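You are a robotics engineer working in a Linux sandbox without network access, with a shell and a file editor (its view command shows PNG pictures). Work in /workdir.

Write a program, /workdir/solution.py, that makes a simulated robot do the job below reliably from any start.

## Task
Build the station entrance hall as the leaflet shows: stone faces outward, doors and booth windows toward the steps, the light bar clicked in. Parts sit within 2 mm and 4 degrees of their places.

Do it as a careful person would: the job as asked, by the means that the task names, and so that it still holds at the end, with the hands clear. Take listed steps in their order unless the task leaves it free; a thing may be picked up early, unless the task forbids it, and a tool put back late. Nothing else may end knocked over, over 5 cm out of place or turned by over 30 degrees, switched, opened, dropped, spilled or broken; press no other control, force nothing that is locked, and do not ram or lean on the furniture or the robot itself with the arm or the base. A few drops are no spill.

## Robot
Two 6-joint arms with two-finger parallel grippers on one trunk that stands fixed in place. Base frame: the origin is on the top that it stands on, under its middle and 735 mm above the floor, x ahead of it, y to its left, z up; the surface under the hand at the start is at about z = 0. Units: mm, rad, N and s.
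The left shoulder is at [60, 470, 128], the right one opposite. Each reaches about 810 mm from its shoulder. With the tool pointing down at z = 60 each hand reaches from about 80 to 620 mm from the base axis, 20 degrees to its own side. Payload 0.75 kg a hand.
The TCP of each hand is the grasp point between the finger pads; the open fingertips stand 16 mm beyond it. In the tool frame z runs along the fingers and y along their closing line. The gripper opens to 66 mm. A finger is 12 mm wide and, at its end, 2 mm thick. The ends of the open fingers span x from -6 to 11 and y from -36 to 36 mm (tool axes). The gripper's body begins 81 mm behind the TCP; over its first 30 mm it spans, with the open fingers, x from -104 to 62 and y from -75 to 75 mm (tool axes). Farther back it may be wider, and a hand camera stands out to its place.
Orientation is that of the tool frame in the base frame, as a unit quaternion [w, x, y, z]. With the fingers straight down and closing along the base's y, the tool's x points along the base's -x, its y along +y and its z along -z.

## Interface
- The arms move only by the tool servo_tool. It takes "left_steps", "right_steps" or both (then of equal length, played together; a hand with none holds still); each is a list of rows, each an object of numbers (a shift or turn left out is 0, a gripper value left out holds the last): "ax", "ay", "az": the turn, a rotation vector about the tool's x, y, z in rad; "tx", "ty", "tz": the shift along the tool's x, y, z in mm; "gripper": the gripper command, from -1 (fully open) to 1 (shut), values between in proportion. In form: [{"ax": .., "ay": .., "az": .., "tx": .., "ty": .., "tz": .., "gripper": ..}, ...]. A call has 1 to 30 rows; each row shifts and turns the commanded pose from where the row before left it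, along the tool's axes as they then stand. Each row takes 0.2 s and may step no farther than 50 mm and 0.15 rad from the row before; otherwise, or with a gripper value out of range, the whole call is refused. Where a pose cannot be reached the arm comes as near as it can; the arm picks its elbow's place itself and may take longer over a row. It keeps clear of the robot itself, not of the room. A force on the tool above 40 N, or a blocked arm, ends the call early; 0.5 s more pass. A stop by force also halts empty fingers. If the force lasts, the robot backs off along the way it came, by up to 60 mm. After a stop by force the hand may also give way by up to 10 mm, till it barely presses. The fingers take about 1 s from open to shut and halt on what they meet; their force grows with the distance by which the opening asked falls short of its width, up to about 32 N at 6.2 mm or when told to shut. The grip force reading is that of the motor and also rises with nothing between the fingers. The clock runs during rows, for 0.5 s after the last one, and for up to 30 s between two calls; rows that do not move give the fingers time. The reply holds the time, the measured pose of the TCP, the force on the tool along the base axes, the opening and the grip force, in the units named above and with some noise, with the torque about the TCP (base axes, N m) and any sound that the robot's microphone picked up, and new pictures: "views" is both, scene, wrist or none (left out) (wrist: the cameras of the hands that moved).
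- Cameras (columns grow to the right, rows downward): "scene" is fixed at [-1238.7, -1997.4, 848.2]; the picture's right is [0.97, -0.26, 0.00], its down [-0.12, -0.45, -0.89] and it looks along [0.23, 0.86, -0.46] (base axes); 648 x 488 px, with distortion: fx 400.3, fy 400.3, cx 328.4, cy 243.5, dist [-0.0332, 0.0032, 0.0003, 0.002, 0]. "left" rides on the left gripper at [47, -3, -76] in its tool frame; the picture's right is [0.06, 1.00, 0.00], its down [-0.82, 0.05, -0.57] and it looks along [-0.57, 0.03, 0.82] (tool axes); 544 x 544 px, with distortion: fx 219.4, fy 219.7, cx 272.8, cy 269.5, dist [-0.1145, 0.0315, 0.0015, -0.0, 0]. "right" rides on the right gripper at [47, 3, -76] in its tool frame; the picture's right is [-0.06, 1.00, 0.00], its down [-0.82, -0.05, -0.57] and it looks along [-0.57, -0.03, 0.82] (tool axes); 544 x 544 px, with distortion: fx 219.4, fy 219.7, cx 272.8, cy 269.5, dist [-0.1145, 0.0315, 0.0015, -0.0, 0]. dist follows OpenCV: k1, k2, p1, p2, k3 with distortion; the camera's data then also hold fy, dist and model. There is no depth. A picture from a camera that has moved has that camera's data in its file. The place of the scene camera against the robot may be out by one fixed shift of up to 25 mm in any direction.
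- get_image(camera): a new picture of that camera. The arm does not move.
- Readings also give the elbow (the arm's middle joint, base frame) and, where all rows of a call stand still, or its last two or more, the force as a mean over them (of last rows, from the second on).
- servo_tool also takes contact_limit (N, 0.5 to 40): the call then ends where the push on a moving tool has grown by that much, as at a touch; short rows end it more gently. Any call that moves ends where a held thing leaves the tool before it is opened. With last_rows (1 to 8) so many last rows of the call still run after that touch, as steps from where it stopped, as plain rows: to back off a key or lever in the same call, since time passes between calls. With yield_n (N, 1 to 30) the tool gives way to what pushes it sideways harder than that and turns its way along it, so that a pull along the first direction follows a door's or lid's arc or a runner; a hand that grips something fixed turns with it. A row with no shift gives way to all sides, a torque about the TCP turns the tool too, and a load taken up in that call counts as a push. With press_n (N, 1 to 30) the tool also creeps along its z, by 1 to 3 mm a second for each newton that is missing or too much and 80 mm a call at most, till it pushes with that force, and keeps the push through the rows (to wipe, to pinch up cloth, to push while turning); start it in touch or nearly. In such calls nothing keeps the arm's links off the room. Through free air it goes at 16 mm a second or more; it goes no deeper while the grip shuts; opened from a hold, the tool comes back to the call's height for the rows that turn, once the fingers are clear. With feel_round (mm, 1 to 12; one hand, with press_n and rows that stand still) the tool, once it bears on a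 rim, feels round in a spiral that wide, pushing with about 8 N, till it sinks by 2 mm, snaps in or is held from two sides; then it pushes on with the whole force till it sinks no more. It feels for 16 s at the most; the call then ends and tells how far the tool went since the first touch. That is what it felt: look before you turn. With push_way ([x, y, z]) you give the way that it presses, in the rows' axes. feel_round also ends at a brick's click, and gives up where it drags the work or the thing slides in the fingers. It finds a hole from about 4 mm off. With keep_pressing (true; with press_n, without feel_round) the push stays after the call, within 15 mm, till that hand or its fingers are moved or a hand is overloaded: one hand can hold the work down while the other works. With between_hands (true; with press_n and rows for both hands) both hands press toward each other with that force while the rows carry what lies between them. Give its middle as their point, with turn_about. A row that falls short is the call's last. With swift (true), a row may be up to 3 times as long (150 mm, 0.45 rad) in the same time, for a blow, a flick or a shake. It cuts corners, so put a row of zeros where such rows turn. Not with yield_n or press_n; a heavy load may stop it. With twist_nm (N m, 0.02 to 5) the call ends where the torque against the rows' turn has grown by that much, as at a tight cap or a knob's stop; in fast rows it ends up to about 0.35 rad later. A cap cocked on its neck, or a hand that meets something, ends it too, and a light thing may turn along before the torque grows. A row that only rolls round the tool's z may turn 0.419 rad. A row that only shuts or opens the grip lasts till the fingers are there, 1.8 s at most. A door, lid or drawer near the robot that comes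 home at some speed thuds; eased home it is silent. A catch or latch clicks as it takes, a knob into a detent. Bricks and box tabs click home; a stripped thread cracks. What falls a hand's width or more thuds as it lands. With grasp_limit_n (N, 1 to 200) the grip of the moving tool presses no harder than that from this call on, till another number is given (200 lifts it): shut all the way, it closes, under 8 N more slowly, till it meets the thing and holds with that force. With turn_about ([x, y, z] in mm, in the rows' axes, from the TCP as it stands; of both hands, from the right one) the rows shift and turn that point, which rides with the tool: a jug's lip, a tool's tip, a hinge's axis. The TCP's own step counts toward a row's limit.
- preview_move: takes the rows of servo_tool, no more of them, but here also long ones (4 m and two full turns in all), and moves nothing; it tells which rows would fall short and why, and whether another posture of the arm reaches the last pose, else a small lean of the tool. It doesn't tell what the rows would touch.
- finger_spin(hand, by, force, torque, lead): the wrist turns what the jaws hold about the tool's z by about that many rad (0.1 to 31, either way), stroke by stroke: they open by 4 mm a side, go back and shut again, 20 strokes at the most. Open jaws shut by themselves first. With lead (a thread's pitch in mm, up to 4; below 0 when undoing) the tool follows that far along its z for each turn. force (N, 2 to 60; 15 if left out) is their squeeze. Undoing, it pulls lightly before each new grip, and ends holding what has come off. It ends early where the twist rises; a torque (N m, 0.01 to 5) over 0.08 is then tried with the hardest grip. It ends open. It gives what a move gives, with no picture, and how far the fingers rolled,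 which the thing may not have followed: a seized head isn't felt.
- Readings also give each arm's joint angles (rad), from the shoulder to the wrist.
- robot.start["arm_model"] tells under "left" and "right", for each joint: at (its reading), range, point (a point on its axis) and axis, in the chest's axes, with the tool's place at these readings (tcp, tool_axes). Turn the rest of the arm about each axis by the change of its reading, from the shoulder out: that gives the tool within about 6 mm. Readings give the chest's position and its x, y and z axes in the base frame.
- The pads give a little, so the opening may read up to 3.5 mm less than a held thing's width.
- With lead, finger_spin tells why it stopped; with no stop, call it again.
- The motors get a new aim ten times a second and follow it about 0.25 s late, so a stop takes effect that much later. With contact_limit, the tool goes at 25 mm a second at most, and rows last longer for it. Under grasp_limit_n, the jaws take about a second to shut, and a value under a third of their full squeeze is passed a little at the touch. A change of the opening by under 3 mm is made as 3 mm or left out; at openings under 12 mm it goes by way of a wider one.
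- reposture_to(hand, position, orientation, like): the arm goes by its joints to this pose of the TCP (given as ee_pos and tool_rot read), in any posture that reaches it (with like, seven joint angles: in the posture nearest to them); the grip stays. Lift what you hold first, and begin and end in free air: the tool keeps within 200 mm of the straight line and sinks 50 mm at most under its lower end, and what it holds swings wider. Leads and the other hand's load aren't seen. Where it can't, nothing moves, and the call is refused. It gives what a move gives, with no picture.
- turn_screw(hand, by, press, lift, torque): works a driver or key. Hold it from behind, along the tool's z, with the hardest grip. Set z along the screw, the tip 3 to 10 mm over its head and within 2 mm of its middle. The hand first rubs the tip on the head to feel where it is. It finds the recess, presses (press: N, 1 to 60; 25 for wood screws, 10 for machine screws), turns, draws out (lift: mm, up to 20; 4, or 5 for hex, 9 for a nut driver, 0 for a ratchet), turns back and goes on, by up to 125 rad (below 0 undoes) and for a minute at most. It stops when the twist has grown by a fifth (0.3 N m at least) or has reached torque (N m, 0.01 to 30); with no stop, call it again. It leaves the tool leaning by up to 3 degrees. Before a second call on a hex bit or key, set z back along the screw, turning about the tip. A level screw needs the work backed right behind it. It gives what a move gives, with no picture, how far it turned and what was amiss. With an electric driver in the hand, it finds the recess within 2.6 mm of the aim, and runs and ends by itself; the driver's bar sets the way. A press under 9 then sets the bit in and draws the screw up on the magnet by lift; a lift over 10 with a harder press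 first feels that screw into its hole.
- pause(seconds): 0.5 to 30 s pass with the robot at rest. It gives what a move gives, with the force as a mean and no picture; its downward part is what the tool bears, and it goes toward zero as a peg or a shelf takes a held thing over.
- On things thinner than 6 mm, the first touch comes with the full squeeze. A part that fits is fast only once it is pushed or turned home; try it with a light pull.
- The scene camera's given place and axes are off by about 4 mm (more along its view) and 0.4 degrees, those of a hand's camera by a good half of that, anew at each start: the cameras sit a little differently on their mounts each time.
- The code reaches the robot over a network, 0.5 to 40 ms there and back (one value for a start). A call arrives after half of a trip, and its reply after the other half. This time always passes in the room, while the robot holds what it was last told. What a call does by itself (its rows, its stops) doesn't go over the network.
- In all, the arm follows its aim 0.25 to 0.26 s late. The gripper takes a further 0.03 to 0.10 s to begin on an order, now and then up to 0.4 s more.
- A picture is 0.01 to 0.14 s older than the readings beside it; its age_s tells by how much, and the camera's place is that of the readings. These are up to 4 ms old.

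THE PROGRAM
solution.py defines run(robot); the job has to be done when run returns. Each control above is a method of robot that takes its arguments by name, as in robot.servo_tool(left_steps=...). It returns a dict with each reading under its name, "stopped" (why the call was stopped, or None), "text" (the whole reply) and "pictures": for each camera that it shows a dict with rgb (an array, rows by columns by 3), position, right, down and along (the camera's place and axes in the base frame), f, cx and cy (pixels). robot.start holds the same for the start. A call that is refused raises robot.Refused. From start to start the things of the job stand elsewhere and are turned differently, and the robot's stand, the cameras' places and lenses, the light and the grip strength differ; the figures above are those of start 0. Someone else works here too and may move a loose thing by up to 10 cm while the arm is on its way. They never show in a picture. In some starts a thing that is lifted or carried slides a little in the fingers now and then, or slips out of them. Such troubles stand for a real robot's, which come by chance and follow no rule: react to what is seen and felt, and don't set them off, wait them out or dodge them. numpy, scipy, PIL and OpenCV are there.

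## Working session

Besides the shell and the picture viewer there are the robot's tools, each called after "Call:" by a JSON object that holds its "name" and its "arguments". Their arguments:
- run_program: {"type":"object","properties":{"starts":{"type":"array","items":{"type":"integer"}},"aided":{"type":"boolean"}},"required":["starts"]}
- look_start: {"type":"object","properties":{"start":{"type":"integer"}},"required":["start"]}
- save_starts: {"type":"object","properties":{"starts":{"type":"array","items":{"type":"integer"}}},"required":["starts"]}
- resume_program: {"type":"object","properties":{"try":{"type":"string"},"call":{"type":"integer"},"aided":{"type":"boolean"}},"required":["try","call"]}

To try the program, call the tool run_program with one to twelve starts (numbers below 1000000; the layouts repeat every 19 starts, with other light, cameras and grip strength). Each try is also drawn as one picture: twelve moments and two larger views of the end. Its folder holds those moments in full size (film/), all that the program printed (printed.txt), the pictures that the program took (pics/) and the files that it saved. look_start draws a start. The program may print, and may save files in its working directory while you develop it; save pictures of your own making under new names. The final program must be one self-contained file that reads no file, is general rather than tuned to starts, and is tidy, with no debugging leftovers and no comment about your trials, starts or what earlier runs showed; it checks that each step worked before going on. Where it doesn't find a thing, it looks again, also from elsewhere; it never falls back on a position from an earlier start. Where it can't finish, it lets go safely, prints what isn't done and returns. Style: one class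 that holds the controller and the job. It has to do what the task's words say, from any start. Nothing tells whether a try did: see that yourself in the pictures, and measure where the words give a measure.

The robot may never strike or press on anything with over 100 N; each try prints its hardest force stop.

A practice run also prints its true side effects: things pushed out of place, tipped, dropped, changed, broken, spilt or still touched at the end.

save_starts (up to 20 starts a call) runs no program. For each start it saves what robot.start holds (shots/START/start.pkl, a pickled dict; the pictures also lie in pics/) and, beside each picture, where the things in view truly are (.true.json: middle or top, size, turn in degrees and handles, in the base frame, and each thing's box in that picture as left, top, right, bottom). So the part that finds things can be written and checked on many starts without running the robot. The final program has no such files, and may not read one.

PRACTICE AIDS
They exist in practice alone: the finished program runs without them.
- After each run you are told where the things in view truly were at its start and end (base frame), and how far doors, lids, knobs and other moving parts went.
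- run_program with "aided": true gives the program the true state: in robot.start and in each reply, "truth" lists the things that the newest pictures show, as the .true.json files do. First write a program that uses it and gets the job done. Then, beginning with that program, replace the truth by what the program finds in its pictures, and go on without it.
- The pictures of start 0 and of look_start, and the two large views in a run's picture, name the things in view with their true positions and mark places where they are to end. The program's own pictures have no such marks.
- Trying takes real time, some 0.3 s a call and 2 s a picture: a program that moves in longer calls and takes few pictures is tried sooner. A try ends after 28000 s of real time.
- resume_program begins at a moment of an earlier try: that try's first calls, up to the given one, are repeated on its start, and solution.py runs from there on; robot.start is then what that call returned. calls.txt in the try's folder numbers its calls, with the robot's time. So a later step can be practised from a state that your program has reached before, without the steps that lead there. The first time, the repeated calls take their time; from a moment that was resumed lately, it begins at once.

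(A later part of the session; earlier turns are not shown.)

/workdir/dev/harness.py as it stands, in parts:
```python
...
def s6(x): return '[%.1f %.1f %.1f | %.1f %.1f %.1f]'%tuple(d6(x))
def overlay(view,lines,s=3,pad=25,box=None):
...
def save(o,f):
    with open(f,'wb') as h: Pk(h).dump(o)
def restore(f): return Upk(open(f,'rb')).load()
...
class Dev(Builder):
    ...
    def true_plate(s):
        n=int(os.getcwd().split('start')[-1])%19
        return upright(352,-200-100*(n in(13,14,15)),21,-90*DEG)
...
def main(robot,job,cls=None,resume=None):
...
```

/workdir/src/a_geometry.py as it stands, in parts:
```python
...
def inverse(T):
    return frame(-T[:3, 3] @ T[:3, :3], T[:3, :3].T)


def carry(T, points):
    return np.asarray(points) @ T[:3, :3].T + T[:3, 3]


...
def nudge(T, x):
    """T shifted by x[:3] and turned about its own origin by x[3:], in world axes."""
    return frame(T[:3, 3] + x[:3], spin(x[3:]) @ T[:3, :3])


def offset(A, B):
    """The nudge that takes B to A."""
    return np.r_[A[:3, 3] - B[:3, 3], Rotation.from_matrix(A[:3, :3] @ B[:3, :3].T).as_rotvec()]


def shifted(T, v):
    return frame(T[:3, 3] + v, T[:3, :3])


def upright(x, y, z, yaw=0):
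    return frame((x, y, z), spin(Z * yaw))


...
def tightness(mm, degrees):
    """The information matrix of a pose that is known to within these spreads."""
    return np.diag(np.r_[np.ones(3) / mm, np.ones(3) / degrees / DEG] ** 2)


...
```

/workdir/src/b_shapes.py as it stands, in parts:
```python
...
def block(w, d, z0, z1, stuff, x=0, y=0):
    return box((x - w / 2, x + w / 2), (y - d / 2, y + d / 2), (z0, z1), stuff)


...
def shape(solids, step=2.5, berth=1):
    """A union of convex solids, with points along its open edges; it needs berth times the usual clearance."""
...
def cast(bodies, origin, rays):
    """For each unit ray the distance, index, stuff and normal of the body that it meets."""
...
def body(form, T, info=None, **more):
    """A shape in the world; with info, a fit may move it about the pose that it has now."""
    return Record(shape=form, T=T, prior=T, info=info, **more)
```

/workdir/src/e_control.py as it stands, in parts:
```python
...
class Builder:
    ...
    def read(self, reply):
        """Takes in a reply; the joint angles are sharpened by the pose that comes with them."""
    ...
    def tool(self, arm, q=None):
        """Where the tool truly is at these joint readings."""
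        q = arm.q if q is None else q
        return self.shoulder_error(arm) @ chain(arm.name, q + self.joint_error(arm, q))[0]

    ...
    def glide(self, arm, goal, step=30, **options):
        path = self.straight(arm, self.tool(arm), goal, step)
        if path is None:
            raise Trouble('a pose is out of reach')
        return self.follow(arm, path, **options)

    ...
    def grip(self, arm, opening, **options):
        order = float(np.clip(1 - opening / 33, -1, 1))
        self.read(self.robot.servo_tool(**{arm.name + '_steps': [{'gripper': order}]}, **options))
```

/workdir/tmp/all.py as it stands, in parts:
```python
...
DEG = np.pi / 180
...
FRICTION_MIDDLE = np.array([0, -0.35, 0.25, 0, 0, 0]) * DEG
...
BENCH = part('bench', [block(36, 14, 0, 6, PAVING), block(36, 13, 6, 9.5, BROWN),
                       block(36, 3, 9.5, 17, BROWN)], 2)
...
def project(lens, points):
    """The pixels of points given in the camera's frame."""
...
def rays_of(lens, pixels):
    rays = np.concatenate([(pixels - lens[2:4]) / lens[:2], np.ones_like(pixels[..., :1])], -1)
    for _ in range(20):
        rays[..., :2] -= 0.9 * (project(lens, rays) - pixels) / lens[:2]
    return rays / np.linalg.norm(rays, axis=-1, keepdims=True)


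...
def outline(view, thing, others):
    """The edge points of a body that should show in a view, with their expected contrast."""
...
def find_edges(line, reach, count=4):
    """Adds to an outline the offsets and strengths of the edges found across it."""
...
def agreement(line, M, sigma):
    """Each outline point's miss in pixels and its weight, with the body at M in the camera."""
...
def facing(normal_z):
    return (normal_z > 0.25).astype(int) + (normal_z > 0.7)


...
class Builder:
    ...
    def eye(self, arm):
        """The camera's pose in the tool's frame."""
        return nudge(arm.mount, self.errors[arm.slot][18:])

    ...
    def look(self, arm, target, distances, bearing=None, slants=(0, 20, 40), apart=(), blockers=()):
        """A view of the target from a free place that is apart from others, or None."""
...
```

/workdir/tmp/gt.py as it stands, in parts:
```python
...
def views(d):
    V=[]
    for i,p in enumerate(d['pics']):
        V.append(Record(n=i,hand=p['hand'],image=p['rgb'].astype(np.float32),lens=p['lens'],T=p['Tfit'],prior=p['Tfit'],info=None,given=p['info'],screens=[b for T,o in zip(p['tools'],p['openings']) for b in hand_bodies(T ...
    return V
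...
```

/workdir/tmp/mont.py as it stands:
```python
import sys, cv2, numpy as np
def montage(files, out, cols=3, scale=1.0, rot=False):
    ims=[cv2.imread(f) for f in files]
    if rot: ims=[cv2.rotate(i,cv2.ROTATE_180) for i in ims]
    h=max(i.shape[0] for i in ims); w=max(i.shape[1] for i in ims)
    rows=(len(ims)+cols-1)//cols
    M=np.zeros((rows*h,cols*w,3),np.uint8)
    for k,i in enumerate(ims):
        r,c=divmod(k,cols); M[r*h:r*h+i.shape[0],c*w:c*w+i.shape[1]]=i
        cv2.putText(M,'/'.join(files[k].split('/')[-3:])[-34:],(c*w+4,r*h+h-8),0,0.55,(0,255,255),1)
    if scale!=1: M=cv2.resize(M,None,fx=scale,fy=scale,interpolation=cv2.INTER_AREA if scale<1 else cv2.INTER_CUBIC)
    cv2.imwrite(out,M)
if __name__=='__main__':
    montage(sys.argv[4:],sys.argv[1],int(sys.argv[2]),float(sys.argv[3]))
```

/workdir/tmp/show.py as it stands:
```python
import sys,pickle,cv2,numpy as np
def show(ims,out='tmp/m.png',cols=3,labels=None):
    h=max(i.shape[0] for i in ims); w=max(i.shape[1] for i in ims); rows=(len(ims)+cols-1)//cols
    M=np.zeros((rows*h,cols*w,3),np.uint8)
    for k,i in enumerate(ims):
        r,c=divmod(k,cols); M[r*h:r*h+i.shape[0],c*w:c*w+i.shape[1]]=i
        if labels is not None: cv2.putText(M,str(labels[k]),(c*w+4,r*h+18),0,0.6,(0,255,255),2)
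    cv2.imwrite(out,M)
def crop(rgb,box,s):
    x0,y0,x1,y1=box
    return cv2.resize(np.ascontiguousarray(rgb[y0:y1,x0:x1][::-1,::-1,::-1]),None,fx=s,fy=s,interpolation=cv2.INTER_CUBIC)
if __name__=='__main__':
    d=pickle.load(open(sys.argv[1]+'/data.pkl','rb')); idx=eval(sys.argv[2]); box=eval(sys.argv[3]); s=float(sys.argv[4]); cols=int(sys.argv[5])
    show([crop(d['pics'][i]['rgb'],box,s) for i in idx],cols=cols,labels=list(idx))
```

```bash
cd /workdir && cut -c1-200 runs/022_start10/log.txt | head -150
```

```text
#69 114s c1 === step 0 bench
#79 134s c3 inspect bench merit 0.72 share 0.62 at (112.6 -336.5 11.4) yaw -47.1 tilt 0.0 truth [ 115. -336.    9.] -47 0
#79 134s c4 take right bench point [ 0  0 10] axis [-1. -0. -0.] cost 0.0 tool z [ 0.  0. -1.] x [-0.77 -0.64  0.  ]
#83 137s c4   no way opening 48.0 
#83 137s c4 take right bench point [ 0  0 10] axis [-1. -0. -0.] cost 1.9 tool z [-0.26 -0.22 -0.94] x [-0.72 -0.6   0.34]
#87 144s c4   refine share 0.70 n 109 [0.1 -0.3 1.6 | 0.0 0.0 -0.2]
#89 146s c4   refine share 0.65 n 107 [0.0 -0.6 -1.3 | 0.0 0.0 -0.0]
#93 150s c4   taken opening 32.9 [-0.3 -0.0 0.4 | -0.0 -0.2 0.0]
#99 161s c5   gauge share 0.57 n 131 change [0.3 1.1 -1.9 | -0.6 -0.9 -1.1] sd [0.1 0.6 0.3 | 1.0 0.8 0.3] cams 1.1 1.9
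           at (367.8 -240.6 37.4) yaw -91.4 tilt 0.5 truth [ 368. -240.   37.] -90 1 goal [-2.0 3.5 12.9 | -0.5 0.1 -1.4]
#100 162s c5   bring to 11.0 -> [-1.5 0.5 7.1 | -0.2 0.8 -0.2] F [-0.1  0.   1.7]
#101 163s c5   bring to 9.0 -> [-0.6 -0.1 7.1 | -0.2 0.6 -0.2] F [ 3.9  2.4 -1.2]
#103 163s c6   gauge share 0.52 n 144 change [1.9 -1.0 -10.0 | 1.3 -5.7 2.0] sd [0.2 0.5 0.3 | 1.0 1.7 0.4] cams 0.5 1.4
           at (370.6 -245.4 21.6) yaw -88.2 tilt 5.3 truth [ 370. -244.   32.] -89 2 BAD goal [1.3 -1.1 -2.8 | 1.1 -5.2 1.8]
#104 165s c6   bring to 3.5 -> [-1.2 0.7 3.8 | 0.2 0.2 0.1] F [-4.1 -2.9 -0.1]
#105 166s c6   bring to 8.0 -> [-1.2 -1.1 7.9 | -0.1 0.2 -0.0] F [-0.5  0.  -1.8]
#106 167s c6   bring to 3.5 -> [0.3 -0.9 2.9 | 0.1 -0.2 -0.0] F [1.  0.2 1.5]
#107 168s c6   bring to -2.0 -> [-0.2 1.3 -2.4 | 0.5 -0.2 -0.1] F [ 1.2 -0.6  0.1]
#109 168s c7   gauge share 0.53 n 155 change [-0.4 -0.4 1.1 | 0.0 -2.0 -1.0] sd [0.2 0.6 0.3 | 0.9 1.7 0.4] cams 0.4 0.9
           at (369.0 -243.3 23.3) yaw -91.1 tilt 2.2 truth [ 369. -242.   32.] -91 7 BAD goal [-0.6 0.9 -1.2 | 0.5 -2.2 -1.1]
#114 171s c7   gauge share 0.59 n 185 change [-2.4 2.4 5.3 | -0.2 -0.5 -0.9] sd [0.2 0.2 0.2 | 0.7 1.0 0.3] cams 0.2 0.7
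           at (367.4 -241.8 29.8) yaw -90.9 tilt 0.5 truth [ 368. -241.   30.] -90 0 goal [-2.4 2.4 5.3 | -0.2 -0.5 -0.9]
Trying again: the bench has not stayed in its place.
#122 185s c9 inspect bench merit 0.68 share 0.59 at (367.4 -240.6 31.4) yaw 90.1 tilt 0.0 truth [ 368. -241.   30.] -90 0
#122 185s c10 take right bench point [ 0  0 10] axis [1. 0. 0.] cost 0.0 tool z [ 0.  0. -1.] x [-1.    0.05  0.  ]
#126 192s c10   refine share 0.73 n 119 [-0.8 -1.1 1.2 | 0.0 0.0 -0.1]
#128 193s c10   refine share 0.58 n 117 [-0.4 -0.0 0.1 | 0.0 0.0 0.1]
#131 197s c10   taken opening 32.9 [-0.2 -0.0 0.5 | 0.0 -0.0 -0.0]
#137 209s c11   gauge share 0.62 n 117 change [-0.3 0.4 -3.0 | -0.1 1.2 0.4] sd [0.1 0.2 0.2 | 0.9 0.7 0.5] cams 1.4 0.4
           at (370.0 -245.4 36.2) yaw -89.5 tilt 0.9 truth [ 370. -245.   36.] 90 1 goal [-0.1 -1.3 11.7 | -0.1 0.8 0.5]
#138 210s c11   bring to 11.0 -> [-0.9 -0.4 10.4 | -0.1 -0.2 -0.0] F [ 3.3  2.1 -0.6]
#139 211s c11   bring to 9.0 -> [0.0 -0.5 7.7 | -0.1 0.0 -0.0] F [-3.2 -2.1  0.7]
#141 211s c12   gauge share 0.55 n 164 change [-1.4 2.1 -6.2 | -1.8 -5.6 0.4] sd [0.2 0.2 0.2 | 0.6 1.0 0.3] cams 1.0 0.3
           at (367.6 -242.3 25.9) yaw -89.7 tilt 5.9 truth [ 370. -244.   32.] 90 1 BAD goal [-1.4 1.7 1.4 | -1.9 -5.6 0.4]
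#142 213s c12   bring to 3.5 -> [-0.3 0.3 3.0 | 0.1 0.1 -0.2] F [-3.6 -1.3 -0.1]
#143 214s c12   bring to -2.0 -> [1.4 0.0 0.1 | 0.0 -0.1 0.1] F [-0.8  1.   9.1]
#145 214s c13   gauge share 0.44 n 161 change [-0.7 -0.1 -1.1 | -0.6 -0.5 0.5] sd [0.2 0.3 0.2 | 0.7 1.0 0.4] cams 1.0 0.4
           at (370.7 -244.1 23.5) yaw -89.4 tilt 0.8 truth [ 374. -246.   31.] 89 5 BAD goal [0.8 -0.1 -1.0 | -0.6 -0.6 0.6]
#150 218s c13   gauge share 0.57 n 216 change [-0.0 -2.4 -1.8 | -2.6 0.4 -0.6] sd [0.2 0.2 0.1 | 0.6 0.8 0.3] cams 0.7 0.3
           at (370.1 -246.1 22.7) yaw -90.6 tilt 2.6 truth [ 373. -247.   30.] 88 0 BAD goal [-0.0 -2.4 -1.8 | -2.6 0.4 -0.6]
Trying again: the bench has not stayed in its place.
#158 234s c16 inspect bench merit 0.71 share 0.61 at (373.3 -246.7 30.6) yaw 87.8 tilt 0.0 truth [ 373. -247.   30.] 88 0
#158 234s c16 take right bench point [ 0  0 10] axis [1. 0. 0.] cost 0.0 tool z [ 0.  0. -1.] x [-1.    0.09  0.  ]
#162 240s c16   refine share 0.72 n 104 [-1.2 1.4 4.4 | 0.0 0.0 0.3]
#164 241s c16   refine share 0.62 n 102 [-0.1 -0.1 -0.5 | 0.0 0.0 0.3]
#167 245s c16   taken opening 32.9 [1.1 0.0 -0.1 | -0.0 -0.1 0.0]
#173 257s c17   gauge share 0.61 n 136 change [-2.5 0.4 -4.2 | 0.7 1.7 -0.6] sd [0.1 0.2 0.2 | 0.7 0.7 0.4] cams 0.3 0.1
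           at (365.6 -242.5 35.7) yaw -90.5 tilt 2.1 truth [ 366. -243.   35.] -90 1 goal [-4.6 1.9 11.2 | 0.8 1.9 -0.5]
#174 258s c17   bring to 11.0 -> [-0.1 -0.2 10.9 | 0.0 -0.2 0.1] F [ 2.8  2.1 -1.8]
#175 259s c17   bring to 9.0 -> [-1.2 1.4 9.1 | 0.3 0.0 -0.3] F [0.6 0.4 0.9]
#177 259s c18   gauge share 0.44 n 186 change [-0.6 -0.0 -4.0 | -0.8 -6.0 1.4] sd [0.2 0.2 0.2 | 0.7 0.8 0.3] cams 0.3 0.0
           at (367.2 -242.8 29.6) yaw -88.9 tilt 6.0 truth [ 369. -243.   33.] -90 1 goal [-1.8 1.4 5.1 | -0.5 -6.0 1.1]
#178 261s c18   bring to 3.5 -> [-0.0 0.4 3.5 | -0.3 0.4 -0.4] F [-3.  -1.8  0.7]
#179 262s c18   bring to -2.0 -> [1.5 1.3 1.7 | 0.1 -0.2 -0.3] F [-1.3 -0.9 13.8]
#181 262s c19   gauge share 0.56 n 172 change [-1.4 -0.3 -2.9 | 0.2 0.3 -1.0] sd [0.2 0.3 0.1 | 0.6 0.9 0.4] cams 0.7 0.2
           at (370.0 -243.1 23.3) yaw -91.3 tilt 0.3 truth [ 374. -243.   30.] -91 5 BAD goal [0.1 1.0 -1.2 | 0.3 0.1 -1.3]
#186 266s c20   gauge share 0.44 n 218 change [-2.2 0.1 2.3 | -0.7 4.0 0.3] sd [0.2 0.2 0.2 | 0.6 1.1 0.4] cams 0.4 0.2
           at (368.4 -244.0 26.8) yaw -89.7 tilt 4.0 truth [ 369. -244.   26.] -90 28 BAD goal [-2.2 0.1 2.3 | -0.7 4.0 0.3]
Trying again: the bench has not stayed in its place.
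Traceback (most recent call last):
  File "/workdir/dev/harness.py", line 138, in main
    b=(cls or Dev)(robot,resume); job(b)
                                  ~~~^^^
  File "solution.py", line 6, in job
    if not b.install(step): break
           ~~~~~~~~~^^^^^^
  File "/workdir/dev/harness.py", line 105, in install
    s.tries=0; s.checkpoint(); s.say('=== step',[t is step for t in STEPS].index(True),step.form.name); ok=super().install(step); return ok
                                                                                                           ~~~~~~~~~~~~~~~^^^^^^
  File "/workdir/runs/022_start10/all.py", line 1541, in install
    self.recover()
    ~~~~~~~~~~~~^^
  File "/workdir/dev/harness.py", line 108, in recover
    if s.tries>LIMITS['troubles']: raise KeyboardInterrupt('too many troubles')
                                   ^^^^^^^^^^^^^^^^^^^^^^^^^^^^^^^^^^^^^^^^^^^^
KeyboardInterrupt: too many troubles
#186 266s c20 END wall 190 rss 160 MB
```

```bash
cd /workdir && R=runs/022_start10/o; python3 tmp/mont.py tmp/m.png 4 0.85 $R/0087_take_r.jpg $R/0089_take_r.jpg $R/0099_gauge_r.jpg $R/0099_gauge_l.jpg $R/0103_gauge_r.jpg $R/0103_gauge_l.jpg $R/0141_gauge_r.jpg $R/0141_gauge_l.jpg  $R/0145_gauge_r.jpg $R/0145_gauge_l.jpg $R/0150_gauge_r.jpg $R/0150_gauge_l.jpg
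```

```text
(no output)
```

View /workdir/tmp/m.png

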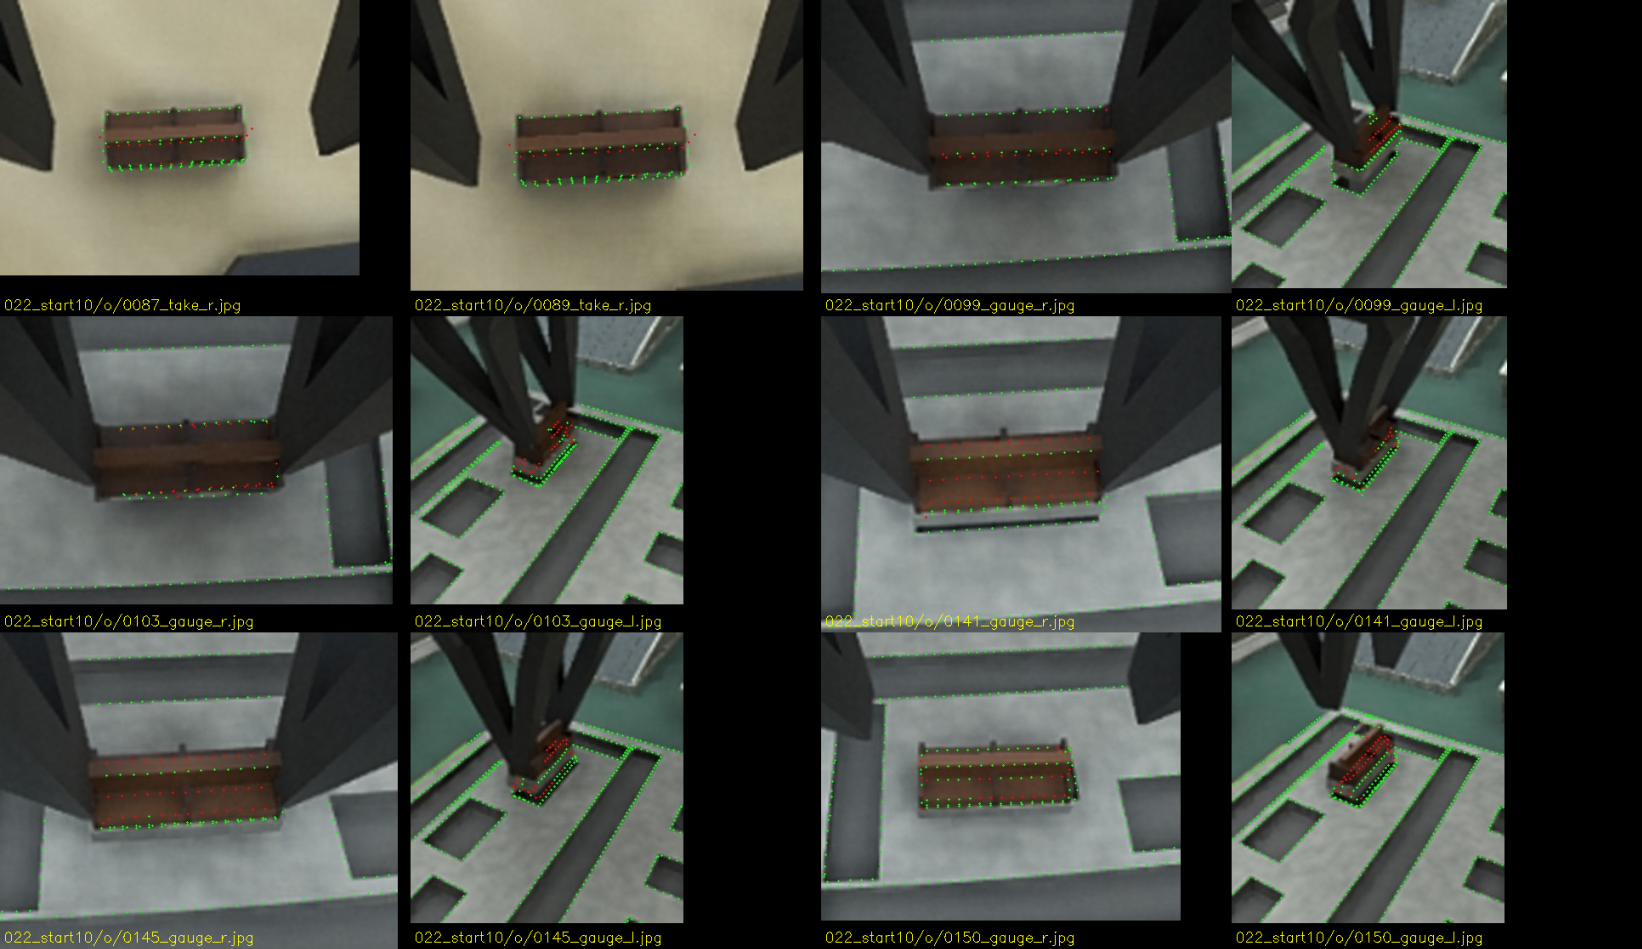

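```bash
cd /workdir && cat tmp/ins.py; sed -n 1,200p tmp/pfit.py | cut -c1-260 | head -90; python3 tmp/ins.py runs/013_start10 bench 45,45,5,4 2>&1 | tail -3
```

```text
import sys,pickle; sys.path[:0]=['dev','tmp']
from lab import *
from show import show
d=pickle.load(open(f'runs/{sys.argv[1]}/data.pkl','rb')); names=sys.argv[2].split(','); hw,hh,s,cols=[float(x) for x in sys.argv[3].split(',')]
ims=[];lab=[]
for i,p in enumerate(d['pics']):
    if p['tag'] in names and p['hand']=='left':
        u=project(p['lens'],carry(inverse(p['T']),[300,-140,175.])); x0,y0=int(max(0,u[0]-hw)),int(max(0,u[1]-hh))
        im=p['rgb'][y0:y0+int(2*hh),x0:x0+int(2*hw),::-1]; im=(255*(im/255)**.75).astype(np.uint8)
        ims.append(cv2.resize(np.ascontiguousarray(im[::-1,::-1]),None,fx=s,fy=s,interpolation=cv2.INTER_CUBIC)); lab.append(i)
show(ims,cols=int(cols),labels=lab)
import sys,pickle; sys.path[:0]=['dev','tmp']
from lab import *
from show import show
def lathe16(r,m,n=16): return lathe(r,m,n)
def m_side(p): return [block(p.L,p.D,.5,p.foot,STONE),block(p.L,p.t,p.foot,p.H,CREAM),block(p.ww,p.t+.1,p.a0,p.a1,GLASS),block(p.ww,p.t+.1,p.b0,p.b1,GLASS),
   box((-p.L/2,p.L/2),(-p.t/2-p.c,0),(p.c0,p.H),STONE),box((-p.L/2,p.L/2),(-p.t/2-p.c2,0),(p.d0,p.d1),STONE)]
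def m_wall(p,door=False):
    S=[block(p.L,p.D,.5,p.foot,STONE),block(p.L-20,p.t,p.foot,p.H,CREAM)]+[block(p.pier,p.D,p.foot,p.H,STONE,x=s*(p.L-p.pier)/2) for s in(-1,1)]
    for k in range(-2,3):
        S+=[block(p.ww,p.t+.1,p.b0,p.b1,GLASS,x=k*p.dx),block(p.ww,p.t+.1,p.foot,p.a1,RED,x=k*p.dx) if door and abs(k)<2 else block(p.ww,p.t+.1,p.a0,p.a1,GLASS,x=k*p.dx)]
    return S+[box((-p.L/2+5,p.L/2-5),(-p.t/2-p.c,0),(p.c0,p.H),STONE)]
def m_column(p): return [block(p.L,p.L,.5,p.foot,SAND),lathe([(p.r3,p.foot),(p.r3,p.z3)],SAND),lathe([(p.r0,p.z3),(p.rm,42),(p.r1,93)],SAND),lathe([(p.r1,93),(p.r2,p.c0)],SAND),block(p.cap,p.cap,p.c0,p.H,SAND),lathe([(p.pr,p.H),(p.pr,103),(p.pr2,p.top)],BROWN,
def m_turret(p): return [block(p.L,p.L,.5,p.c0,STONE),block(p.cap,p.cap,p.c0,p.H,WHITE),lathe([(p.pr,p.H),(p.pr,p.top-1.5),(p.pr-1.5,p.top)],STONE,12)]+[(np.array([((p.r*np.cos(a),s*(p.L/2+.3),p.zc+p.r*np.sin(a)))[::1] for a in np.arange(16)*np.pi/8 for s in(-
def m_dome(p): return [lathe([(p.r,0),(p.r,p.z0)]+[(p.r*np.cos(a),p.z0+p.h*np.sin(a)) for a in(.35,.7,1.05,1.4)],TEAL,24),lathe([(p.fr,p.z0+p.h),(.3,p.top)],TEAL,6)]
def m_booth(p): return [block(p.L,p.D,.5,p.c0,GREEN),block(p.L2,p.D2,p.c0,p.H,WHITE)]+[block(p.ww,1,p.a0,p.a1,SAND,x=s*p.dx,y=-p.D/2+.3) for s in(-1,1)]
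def m_bar(p): return [block(p.L,p.D,.3,p.H,WHITE)]
def m_frame(p): 
    R=lambda w,d,z0,z1,m,x0,ys:[box((-w/2,-x0),(-d/2,d/2),(z0,z1),m),box((x0,w/2),(-d/2,d/2),(z0,z1),m)]+[box((-x0,x0),y,(z0,z1),m) for y in zip([-d/2]+ys[1::2],ys[::2]+[d/2])]
    return R(p.L2,p.D2,p.c0,p.H,WHITE,p.Li/2,[-p.Di/2,p.Di/2])+R(p.L,p.D,0,p.deck,STONE,p.xo,[p.y0,p.y1,p.y2,p.y3])+[block(p.hole,p.hole,-.05,2,DARK,x=(k-2.5)*p.dx,y=p.hy) for k in range(6)]
def m_roof(p): return [gable(p.L,p.D,0,p.eave,p.ridge,SLATE),block(p.S,p.S,20,p.floor,STONE)]+[box(x,y,(p.floor,p.H),STONE) for a,b in[(p.S/2,p.Si/2)] for x,y in(((-a,-b),(-a,a)),((b,a),(-a,a)),((-b,b),(-a,-b)),((-b,b),(b,a)))]
F=lambda v:(v,.15)
wall=dict(L=F(174),D=F(14),H=F(100),foot=10,t=6,ww=15,a0=20,a1=40,b0=51,b1=86,c=1.2,c0=96,pier=14,dx=29.2)
M=dict(side=(m_side,dict(L=F(46),D=F(12),H=F(100),foot=10,t=6,ww=15,a0=20,a1=40,b0=51,b1=86,c=1.2,c0=96,c2=1,d0=43,d1=46.5)),
 window=(m_wall,wall),door=(lambda p:m_wall(p,True),wall),
 column=(m_column,dict(L=F(16),H=F(100),top=F(106),foot=11,r3=7.4,z3=14,r0=6.2,rm=6.1,r1=5.3,r2=6.8,c0=97,cap=14.5,pr=2,pr2=1)),
 turret=(m_turret,dict(L=F(24),cap=F(28),top=F(44),c0=34,H=37,pr=4,r=8.5,zc=22)),
 dome=(m_dome,dict(r=F(12),top=F(30),z0=11,h=12,fr=1.5)),
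 booth=(m_booth,dict(L=F(30),D=F(18),L2=F(32),D2=F(20),H=F(36),c0=34,ww=10,a0=18,a1=31,dx=6.8)),
 bar=(m_bar,dict(L=F(140),D=12,H=8)),
 frame=(m_frame,dict(L2=F(187),D2=F(125),H=F(22),c0=16,Li=180,Di=118,L=178,D=115,deck=17.7,xo=73.3,y0=-37.7,y1=-22.4,y2=-6,y3=43,hole=5,dx=F(32.12),hy=-48.3)),
 roof=(m_roof,dict(L=F(179),D=F(117),H=F(44),eave=6,ridge=31,S=32,Si=25,floor=39)))
def build(fn,names,x):
    S=fn(Record(**dict(zip(names,x)))); return S,np.vstack([c for c,_ in S])
def bary(S,s):
    o=0;E=[]
    for c,_ in S:
        h=ConvexHull(c); E+=[(o+t[i],o+t[(i+1)%3]) for t in h.simplices for i in range(3)]; o+=len(c)
    E=np.unique(np.sort(E,1),axis=0); A,B=s.corners[E[:,0]],s.corners[E[:,1]]; D=B-A
    t=np.clip(((s.points[:,None]-A)*D).sum(2)/(D*D).sum(1),0,1); d=np.linalg.norm(A+t[...,None]*D-s.points[:,None],axis=2)+1-np.abs(s.along@D.T)/np.linalg.norm(D,axis=1); k=d.argmin(1)
    return E[k],t[np.arange(len(k)),k]
def views_of(name,run='013_start10'):
    d=pickle.load(open(f'runs/{run}/data.pkl','rb')); out=[]
    for i,p in enumerate(d['pics']):
        if p['tag']==name:
            v=Record(n=i,image=p['rgb'].astype(np.float32),lens=p['lens'],T=p['T'],info=None,screens=[b for T,o in zip(p['tools'],p['openings']) for b in hand_bodies(T,o)])
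            out.append((v,p['tools'][0]@p['inhand']))
    return out
def pfit(name,V,out=None,grid=True):
    fn,P=M[name]; names=list(P); x0=np.array([v[0] if isinstance(v,tuple) else v for v in P.values()],float); sd=np.array([v[1] if isinstance(v,tuple) else 1.5 for v in P.values()]); x=x0.copy()
    S,_=build(fn,names,x); s=shape(S,1.5); B=[body(s,T,tightness(5,4) if grid else tightness((2,2,1),(.3,.3,1))) for v,T in V]
    def lines(reach):
        L=[]
        for (v,_),b in zip(V,B):
            l=outline(v,b,[]); l.contrast*=0; L.append(find_edges(l,reach,6 if reach>8 else 3))
        return L
    if grid:
      for l in lines(16):
        Mx=inverse(l.view.T)@l.thing.T; best=max((agreement(l,shifted(Mx,(a,c,0)),1.5)[1].sum(),a,c) for a in np.arange(-8,8.1,1) for c in np.arange(-8,8.1,1))
        l.thing.T=l.view.T@shifted(Mx,(*best[1:],0))
    for it,(reach,sg) in enumerate([(6,3),(6,2.5),(5,2),(4,1.5),(4,1.2),(3,1),(3,.8),(3,.7),(3,.6),(3,.6)]):
        S,C=build(fn,names,x); s=shape(S,1.5); E,t=bary(S,s); dC=np.array([(build(fn,names,x+e*.01)[1]-C)/.01 for e in np.eye(len(x))]); dP=dC[:,E[:,0]]*(1-t)[:,None]+dC[:,E[:,1]]*t[:,None]
        for b in B: b.shape=s
        n=len(x); N=n+6*len(B); H=np.zeros((N,N)); g=np.zeros(N); w0=1/sd**2*(1e4 if it<2 else 1); H[:n,:n]=np.diag(w0); g[:n]=(x0-x)*w0; L=lines(reach)
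        for i,l in enumerate(L):
            b=l.thing; sl=slice(n+6*i,n+6*i+6); H[sl,sl]+=b.info; g[sl]+=b.info@offset(b.prior,b.T)
            l.miss,l.weight=agreement(l,inverse(l.view.T)@b.T,sg); G=l.gain@l.view.T[:3,:3].T; J=np.zeros((len(G),N))
            J[:,sl]=np.c_[G,np.cross(carry(b.T,l.points)-b.T[:3,3],G)]; J[:,:n]=np.einsum('pnk,nk->np',dP[:,l.index],G@b.T[:3,:3]); W=J.T*l.weight/.5; H+=W@J; g+=W@l.miss
        st=np.linalg.solve(H,g); x+=st[:n]
        for i,b in enumerate(B): b.T=nudge(b.T,st[n+6*i:n+6*i+6])
    e=np.sqrt(np.diag(np.linalg.inv(H)))[:n]
    print(name,' '.join('%s=%.1f%s'%(k,v,'?' if q>.4 else '') for k,v,q in zip(names,x,e)),'| shares',np.round([l.weight.mean() for l in L],2))
    return [(l.view,l.thing.T) for l in L],[overlay(l.view,[l],2,10) for l in L]
if __name__=='__main__':
    for name in sys.argv[1:] or M:
        V,ims=pfit(name,views_of(name)); show(ims,'tmp/p_%s.png'%name,cols=4); pickle.dump([(v.n,T) for v,T in V],open(f'tmp/p_{name}.pkl','wb'))
    d=pickle.load(open(f'runs/{sys.argv[1]}/data.pkl','rb')); names=sys.argv[2].split(','); hw,hh,s,cols=[float(x) for x in sys.argv[3].split(',')]
                  ~~~~^^^^^^^^^^^^^^^^^^^^^^^^^^^^^^^^^^^^^
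FileNotFoundError: [Errno 2] No such file or directory: 'runs/runs/013_start10/data.pkl'
```

```bash
cd /workdir && python3 tmp/ins.py 013_start10 bench 40,40,5,3 2>&1 | tail -3; cat tmp/show.py | head -8
```

```text
import sys,pickle,cv2,numpy as np
def show(ims,out='tmp/m.png',cols=3,labels=None):
    h=max(i.shape[0] for i in ims); w=max(i.shape[1] for i in ims); rows=(len(ims)+cols-1)//cols
    M=np.zeros((rows*h,cols*w,3),np.uint8)
    for k,i in enumerate(ims):
        r,c=divmod(k,cols); M[r*h:r*h+i.shape[0],c*w:c*w+i.shape[1]]=i
        if labels is not None: cv2.putText(M,str(labels[k]),(c*w+4,r*h+18),0,0.6,(0,255,255),2)
    cv2.imwrite(out,M)
```

View /workdir/tmp/m.png

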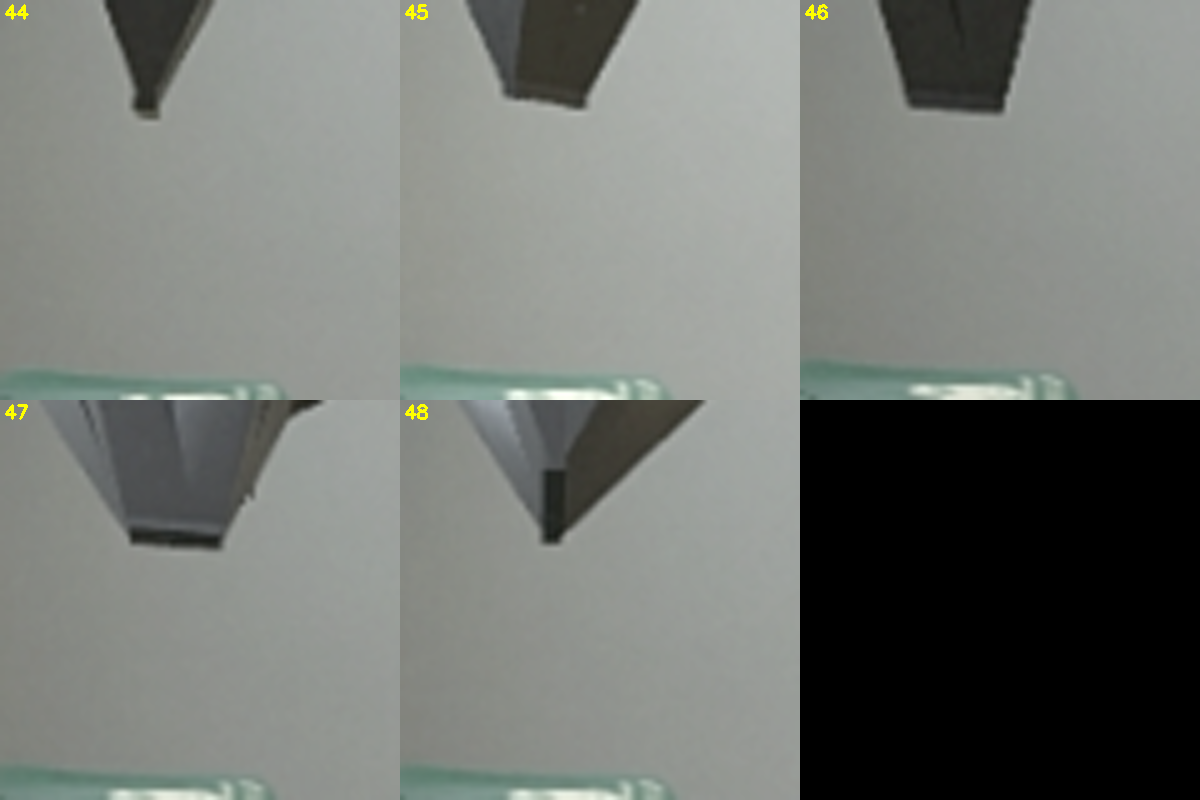

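```bash
cd /workdir && sed -n '110,115p' runs/022_start10/calls.txt; head -2 runs/022_start10/calls.txt; cat > solution.py <<'EOF'
import sys; sys.path.insert(0,'/workdir/dev')
from harness import *
def job(b):
    b.robot.n=112; b.read(b.robot.start)
    for a in b.arms: a.aim=a.q+FRICTION_MIDDLE
    t=min((t for t in b.things if t.shape is BENCH),key=lambda t:t.T[1,3]); t.T=b.plate.T@inverse(b.true_plate())@upright(367.4,-241.2,21,-90*DEG)
    b.grip(b.right,66); b.glide(b.right,shifted(b.tool(b.right),Z*60)); V=[]
    for bearing,slant in ((0,0),(0,30),(45,30),(90,30),(90,55),(135,10),(180,-20),(-60,10),(20,55),(60,-25)):
        v=b.look(b.right,carry(t.T,BENCH.middle),(115,135,160),bearing*DEG,(slant,),[v.T[:3,3]+1e3 for v in V])
        if v is not None: V.append(v)
    save((V,t,b.plate),'views.pkl')
def run(robot): main(robot,job,resume=('018_start10',69))
EOF
```

```text
110 169.1 s servo_tool
111 170.1 s servo_tool
112 171.4 s servo_tool
113 171.4 s get_image
114 171.4 s get_image
115 172.1 s preview_move
1 0.1 s preview_move
2 5.4 s servo_tool
```

Call:
{"name": "resume_program", "arguments": {"try": "022_start10", "call": 112, "aided": true}}

```text
start 10: the program ran to its end; ended at 229 s after 37 calls; force stops 0; side effects: none; picture: runs/023_start10/film.png
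truly, at the start (base frame, mm): window wall middle [405.0, 35.0, 59.0], turned -90.0 degrees; door wall middle [350.0, 35.0, 59.0], turned -90.0 degrees; short side wall middle [295.0, 85.0, 59.0], turned -90.0 degrees; double bench middle [151.0, -40.0, 9.0], turned 2.0 degrees; short side wall middle [295.0, -15.0, 59.0], turned -90.0 degrees; double bench middle [115.0, -336.0, 9.0], turned -47.0 degrees; ticket booth middle [117.0, 28.0, 18.0], turned -178.0 degrees; column middle [235.0, 135.0, 62.0], turned -90.0 degrees; column middle [235.0, 95.0, 62.0], turned -90.0 degrees; column middle [235.0, 55.0, 62.0], turned -90.0 degrees; column middle [235.0, 15.0, 62.0], turned -90.0 degrees; column middle [235.0, -25.0, 62.0], turned -90.0 degrees; column middle [235.0, -65.0, 62.0], turned -90.0 degrees; ceiling frame middle [275.0, -435.0, 20.0], turned -90.0 degrees; gabled roof middle [430.0, -450.0, 31.0], turned -90.0 degrees; clock turret middle [474.0, -186.0, 31.0], turned -12.0 degrees
truly, at the end (base frame, mm): window wall middle [405.0, 35.0, 59.0], turned -90.0 degrees; door wall middle [350.0, 35.0, 59.0], turned -90.0 degrees; short side wall middle [295.0, 85.0, 59.0], turned -90.0 degrees; double bench middle [151.0, -40.0, 9.0], turned 2.0 degrees; short side wall middle [295.0, -15.0, 59.0], turned -90.0 degrees; double bench middle [368.0, -241.0, 30.0], turned -90.0 degrees; ticket booth middle [117.0, 28.0, 18.0], turned -178.0 degrees; column middle [235.0, 135.0, 62.0], turned -90.0 degrees; column middle [235.0, 95.0, 62.0], turned -90.0 degrees; column middle [235.0, 55.0, 62.0], turned -90.0 degrees; column middle [235.0, 15.0, 62.0], turned -90.0 degrees; column middle [235.0, -25.0, 62.0], turned -90.0 degrees; column middle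 [235.0, -65.0, 62.0], turned -90.0 degrees; ceiling frame middle [275.0, -435.0, 20.0], turned -90.0 degrees; gabled roof middle [430.0, -450.0, 31.0], turned -90.0 degrees; clock turret middle [474.0, -186.0, 31.0], turned -12.0 degrees
```

```bash
cd /workdir && cat runs/023_start10/log.txt | cut -c1-200; cat > tmp/cu.py <<'EOF'
import sys; sys.path[:0]=['dev','tmp']
from harness import *
from show import show
V,t,plate=restore('runs/023_start10/views.pkl'); ims=[]
for v in V:
    u=project(v.lens,carry(inverse(v.T)@t.T,BENCH.middle)); x0,y0=(u-42).astype(int).clip(0)
    im=(255*(v.image[y0:y0+84,x0:x0+84,::-1]/255)**.6).astype(np.uint8)
    ims.append(cv2.resize(np.ascontiguousarray(im[::-1,::-1]),None,fx=4,fy=4,interpolation=cv2.INTER_CUBIC))
show(ims,cols=4,labels=range(len(ims)))
EOF
python3 tmp/cu.py
```

```text
#119 181s c1 register right True share 0.90 n 565 [0.3 0.9 -0.2 | -0.1 -0.1 0.1]
#122 185s c2 register right True share 0.91 n 564 [1.1 -0.0 -0.7 | -0.1 -0.3 -0.2]
#125 189s c2 register right True share 0.89 n 629 [0.6 0.2 -0.7 | 0.1 -0.2 -0.0]
#128 192s c2 register right True share 0.90 n 759 [0.1 0.4 -0.3 | 0.0 -0.1 0.1]
#131 194s c2 register right True share 0.87 n 878 [0.1 1.1 0.2 | -0.0 -0.0 0.1]
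#134 198s c3 register right True share 0.88 n 736 [0.2 0.2 0.1 | 0.0 -0.1 0.0]
#137 202s c3 register right True share 0.90 n 831 [-0.3 -0.1 -0.6 | -0.0 -0.2 -0.0]
#142 216s c4 register right True share 0.89 n 453 [-0.4 0.2 -0.2 | -0.0 -0.1 0.1]
#145 221s c4 register right True share 0.90 n 760 [0.0 -0.6 -0.4 | 0.0 0.1 0.0]
#149 229s c4 register right True share 0.90 n 678 [0.3 0.0 -0.0 | -0.1 0.0 0.0]
#149 229s c4 END wall 56 rss 180 MB
```

View /workdir/tmp/m.png

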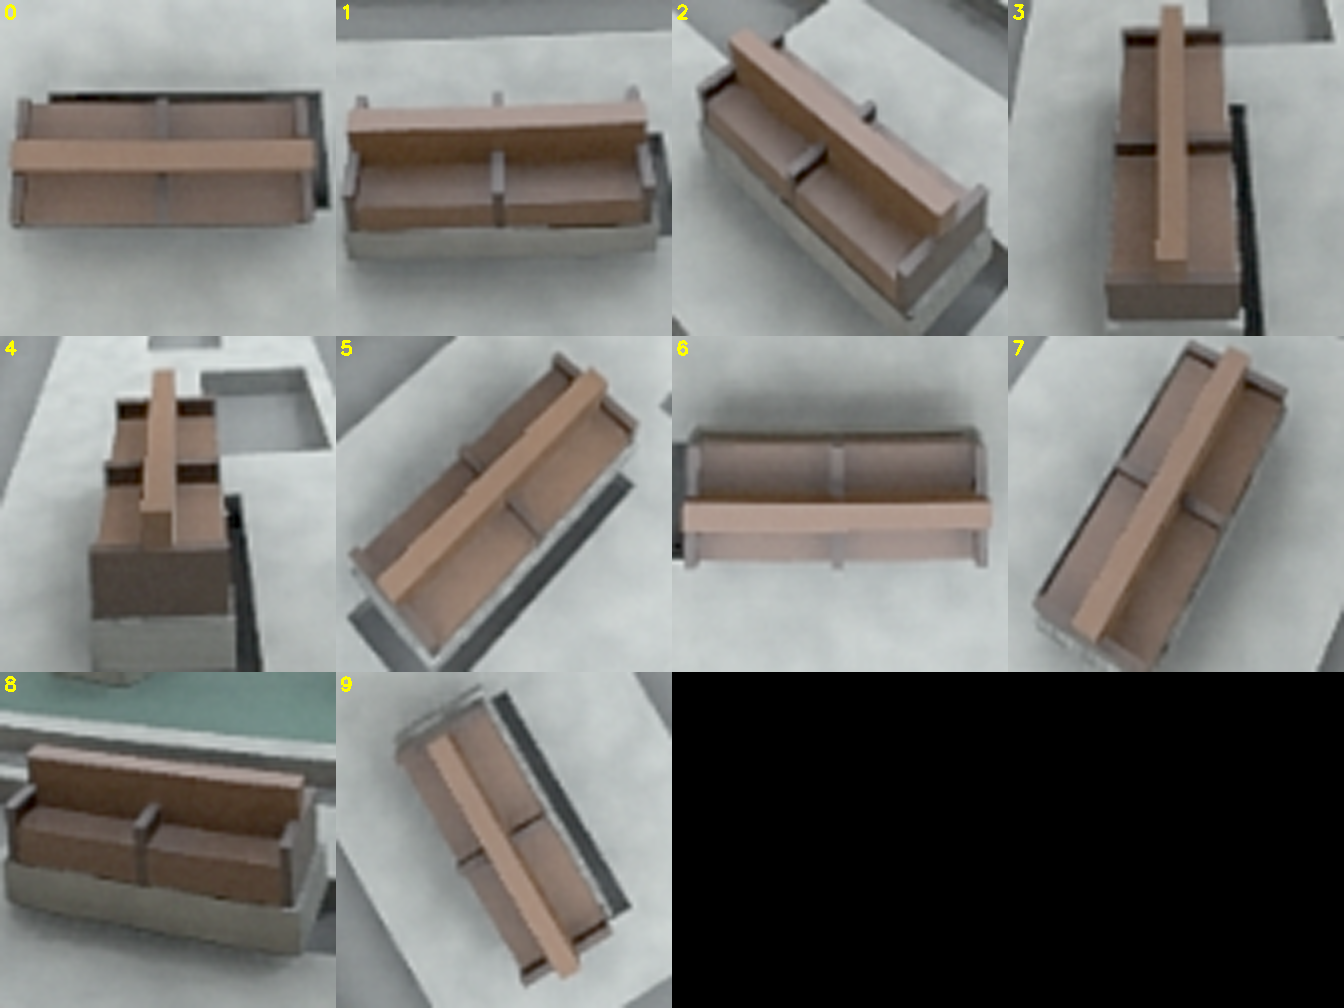

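```bash
cd /workdir && cat > tmp/mfit.py <<'EOF'
"""parametric model fit; groups = [(views, T, others)], one pose per group"""
import sys; sys.path[:0]=['dev','tmp']
from harness import *
from show import show
def build(fn,names,x):
    S=fn(Record(**dict(zip(names,x)))); return S,np.vstack([c for c,_ in S])
def bary(S,s):
    o=0;E=[]
    for c,_ in S:
        h=ConvexHull(c); E+=[(o+t[i],o+t[(i+1)%3]) for t in h.simplices for i in range(3)]; o+=len(c)
    E=np.unique(np.sort(E,1),axis=0); A,B=s.corners[E[:,0]],s.corners[E[:,1]]; D=B-A
    t=np.clip(((s.points[:,None]-A)*D).sum(2)/(D*D).sum(1),0,1); d=np.linalg.norm(A+t[...,None]*D-s.points[:,None],axis=2)+1-np.abs(s.along@D.T)/np.linalg.norm(D,axis=1); k=d.argmin(1)
    return E[k],t[np.arange(len(k)),k]
def mfit(fn,P,groups,info=tightness((3,3,.3),(.2,.2,3)),step=1.,zoom=4):
    names=list(P); x0=np.array([v[0] if isinstance(v,tuple) else v for v in P.values()],float); sd=np.array([v[1] if isinstance(v,tuple) else 1. for v in P.values()]); x=x0.copy()
    B=[body(None,T,info) for _,T,_ in groups]
    for it,(reach,sg) in enumerate([(4,2),(4,1.5),(4,1.5),(4,1.2),(3,1),(3,.8),(3,.7),(3,.6),(3,.6)]):
        S,C=build(fn,names,x); s=shape(S,step); E,t=bary(S,s); dC=np.array([(build(fn,names,x+e*.01)[1]-C)/.01 for e in np.eye(len(x))]); dP=dC[:,E[:,0]]*(1-t)[:,None]+dC[:,E[:,1]]*t[:,None]
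        n=len(x); N=n+6*len(B); H=np.zeros((N,N)); g=np.zeros(N); w0=1/sd**2*(1e4 if it<2 else 1); H[:n,:n]=np.diag(w0); g[:n]=(x0-x)*w0; L=[]
        for i,((V,_,others),b) in enumerate(zip(groups,B)):
            b.shape=s; sl=slice(n+6*i,n+6*i+6); H[sl,sl]+=b.info; g[sl]+=b.info@offset(b.prior,b.T)
            for v in V:
                l=outline(v,b,others)
                if not len(l.uv): continue
                L.append(find_edges(l,reach)); l.miss,l.weight=agreement(l,inverse(v.T)@b.T,sg); G=l.gain@v.T[:3,:3].T; J=np.zeros((len(G),N))
                J[:,sl]=np.c_[G,np.cross(carry(b.T,l.points)-b.T[:3,3],G)]; J[:,:n]=np.einsum('pnk,nk->np',dP[:,l.index],G@b.T[:3,:3]); W=J.T*l.weight/.5; H+=W@J; g+=W@l.miss
        st=np.linalg.solve(H,g); x+=st[:n]
        for i,b in enumerate(B): b.T=nudge(b.T,st[n+6*i:n+6*i+6])
    e=np.sqrt(np.diag(np.linalg.inv(H)))[:n]
    print(' '.join('%s=%.2f%s'%(k,v,'?' if q>.3 else '') for k,v,q in zip(names,x,e)),'| shares',np.round([l.weight.mean() for l in L],2),[s6(offset(b.T,b.prior)) for b in B][:3])
    col={}
    for l in L:
        v=l.view; g=np.stack(np.meshgrid(np.arange(544.),np.arange(440.)),-1); lo,hi=l.uv.min(0).astype(int),l.uv.max(0).astype(int); g=g[lo[1]:hi[1],lo[0]:hi[0]]
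        if not g.size: continue
        r,who,stuff,nrm=cast([l.thing]+v.screens,v.T[:3,3],rays_of(v.lens,g.reshape(-1,2))@v.T[:3,:3].T); key=(stuff*10+facing(nrm[:,2])).reshape(g.shape[:2]).astype(np.float32)*(who==0).reshape(g.shape[:2])
        ok=(cv2.erode(key,np.ones((3,3)))==cv2.dilate(key,np.ones((3,3))))&(key>0)
        for k in np.unique(key[ok]): col.setdefault(int(k),[]).append(v.image[lo[1]:hi[1],lo[0]:hi[0]][ok&(key==k)])
    print({k:np.median(np.vstack(c),0).astype(int).tolist() for k,c in sorted(col.items())})
    show([overlay(l.view,[l],zoom,8) for l in L[:12]],cols=4); return B
F=lambda v:(v,.1)
if __name__=='__main__':
    V,t,plate=restore('runs/023_start10/views.pkl')
    def m(p): return [block(p.L,p.D,0,p.foot,STONE),block(p.sl,p.sd,p.foot,p.seat,BROWN),block(p.sl,p.bd,p.seat,p.H,BROWN)]+[block(p.aw,p.ad,p.foot,p.arm,DARK,x=k*p.ax) for k in(-1,0,1)]
    mfit(m,dict(L=F(36),D=F(14),H=F(17),foot=5.5,sl=33.3,sd=13,seat=9.5,bd=3,aw=1.3,ad=13.5,arm=11.5,ax=17),[(V,t.T,[plate])])
EOF
python3 tmp/mfit.py
```

```text
L=36.14 D=13.54 H=16.88 foot=5.60 sl=34.57 sd=13.49 seat=10.30 bd=2.86 aw=0.04 ad=13.80 arm=12.68 ax=17.34 | shares [0.54 0.59 0.58 0.6  0.75 0.68 0.54 0.59 0.66 0.73] ['[-0.1 0.2 0.2 | -0.2 0.8 -0.2]']
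{70: [62, 64, 60], 120: [39, 26, 16], 122: [79, 64, 56], 180: [33, 28, 24]}
```

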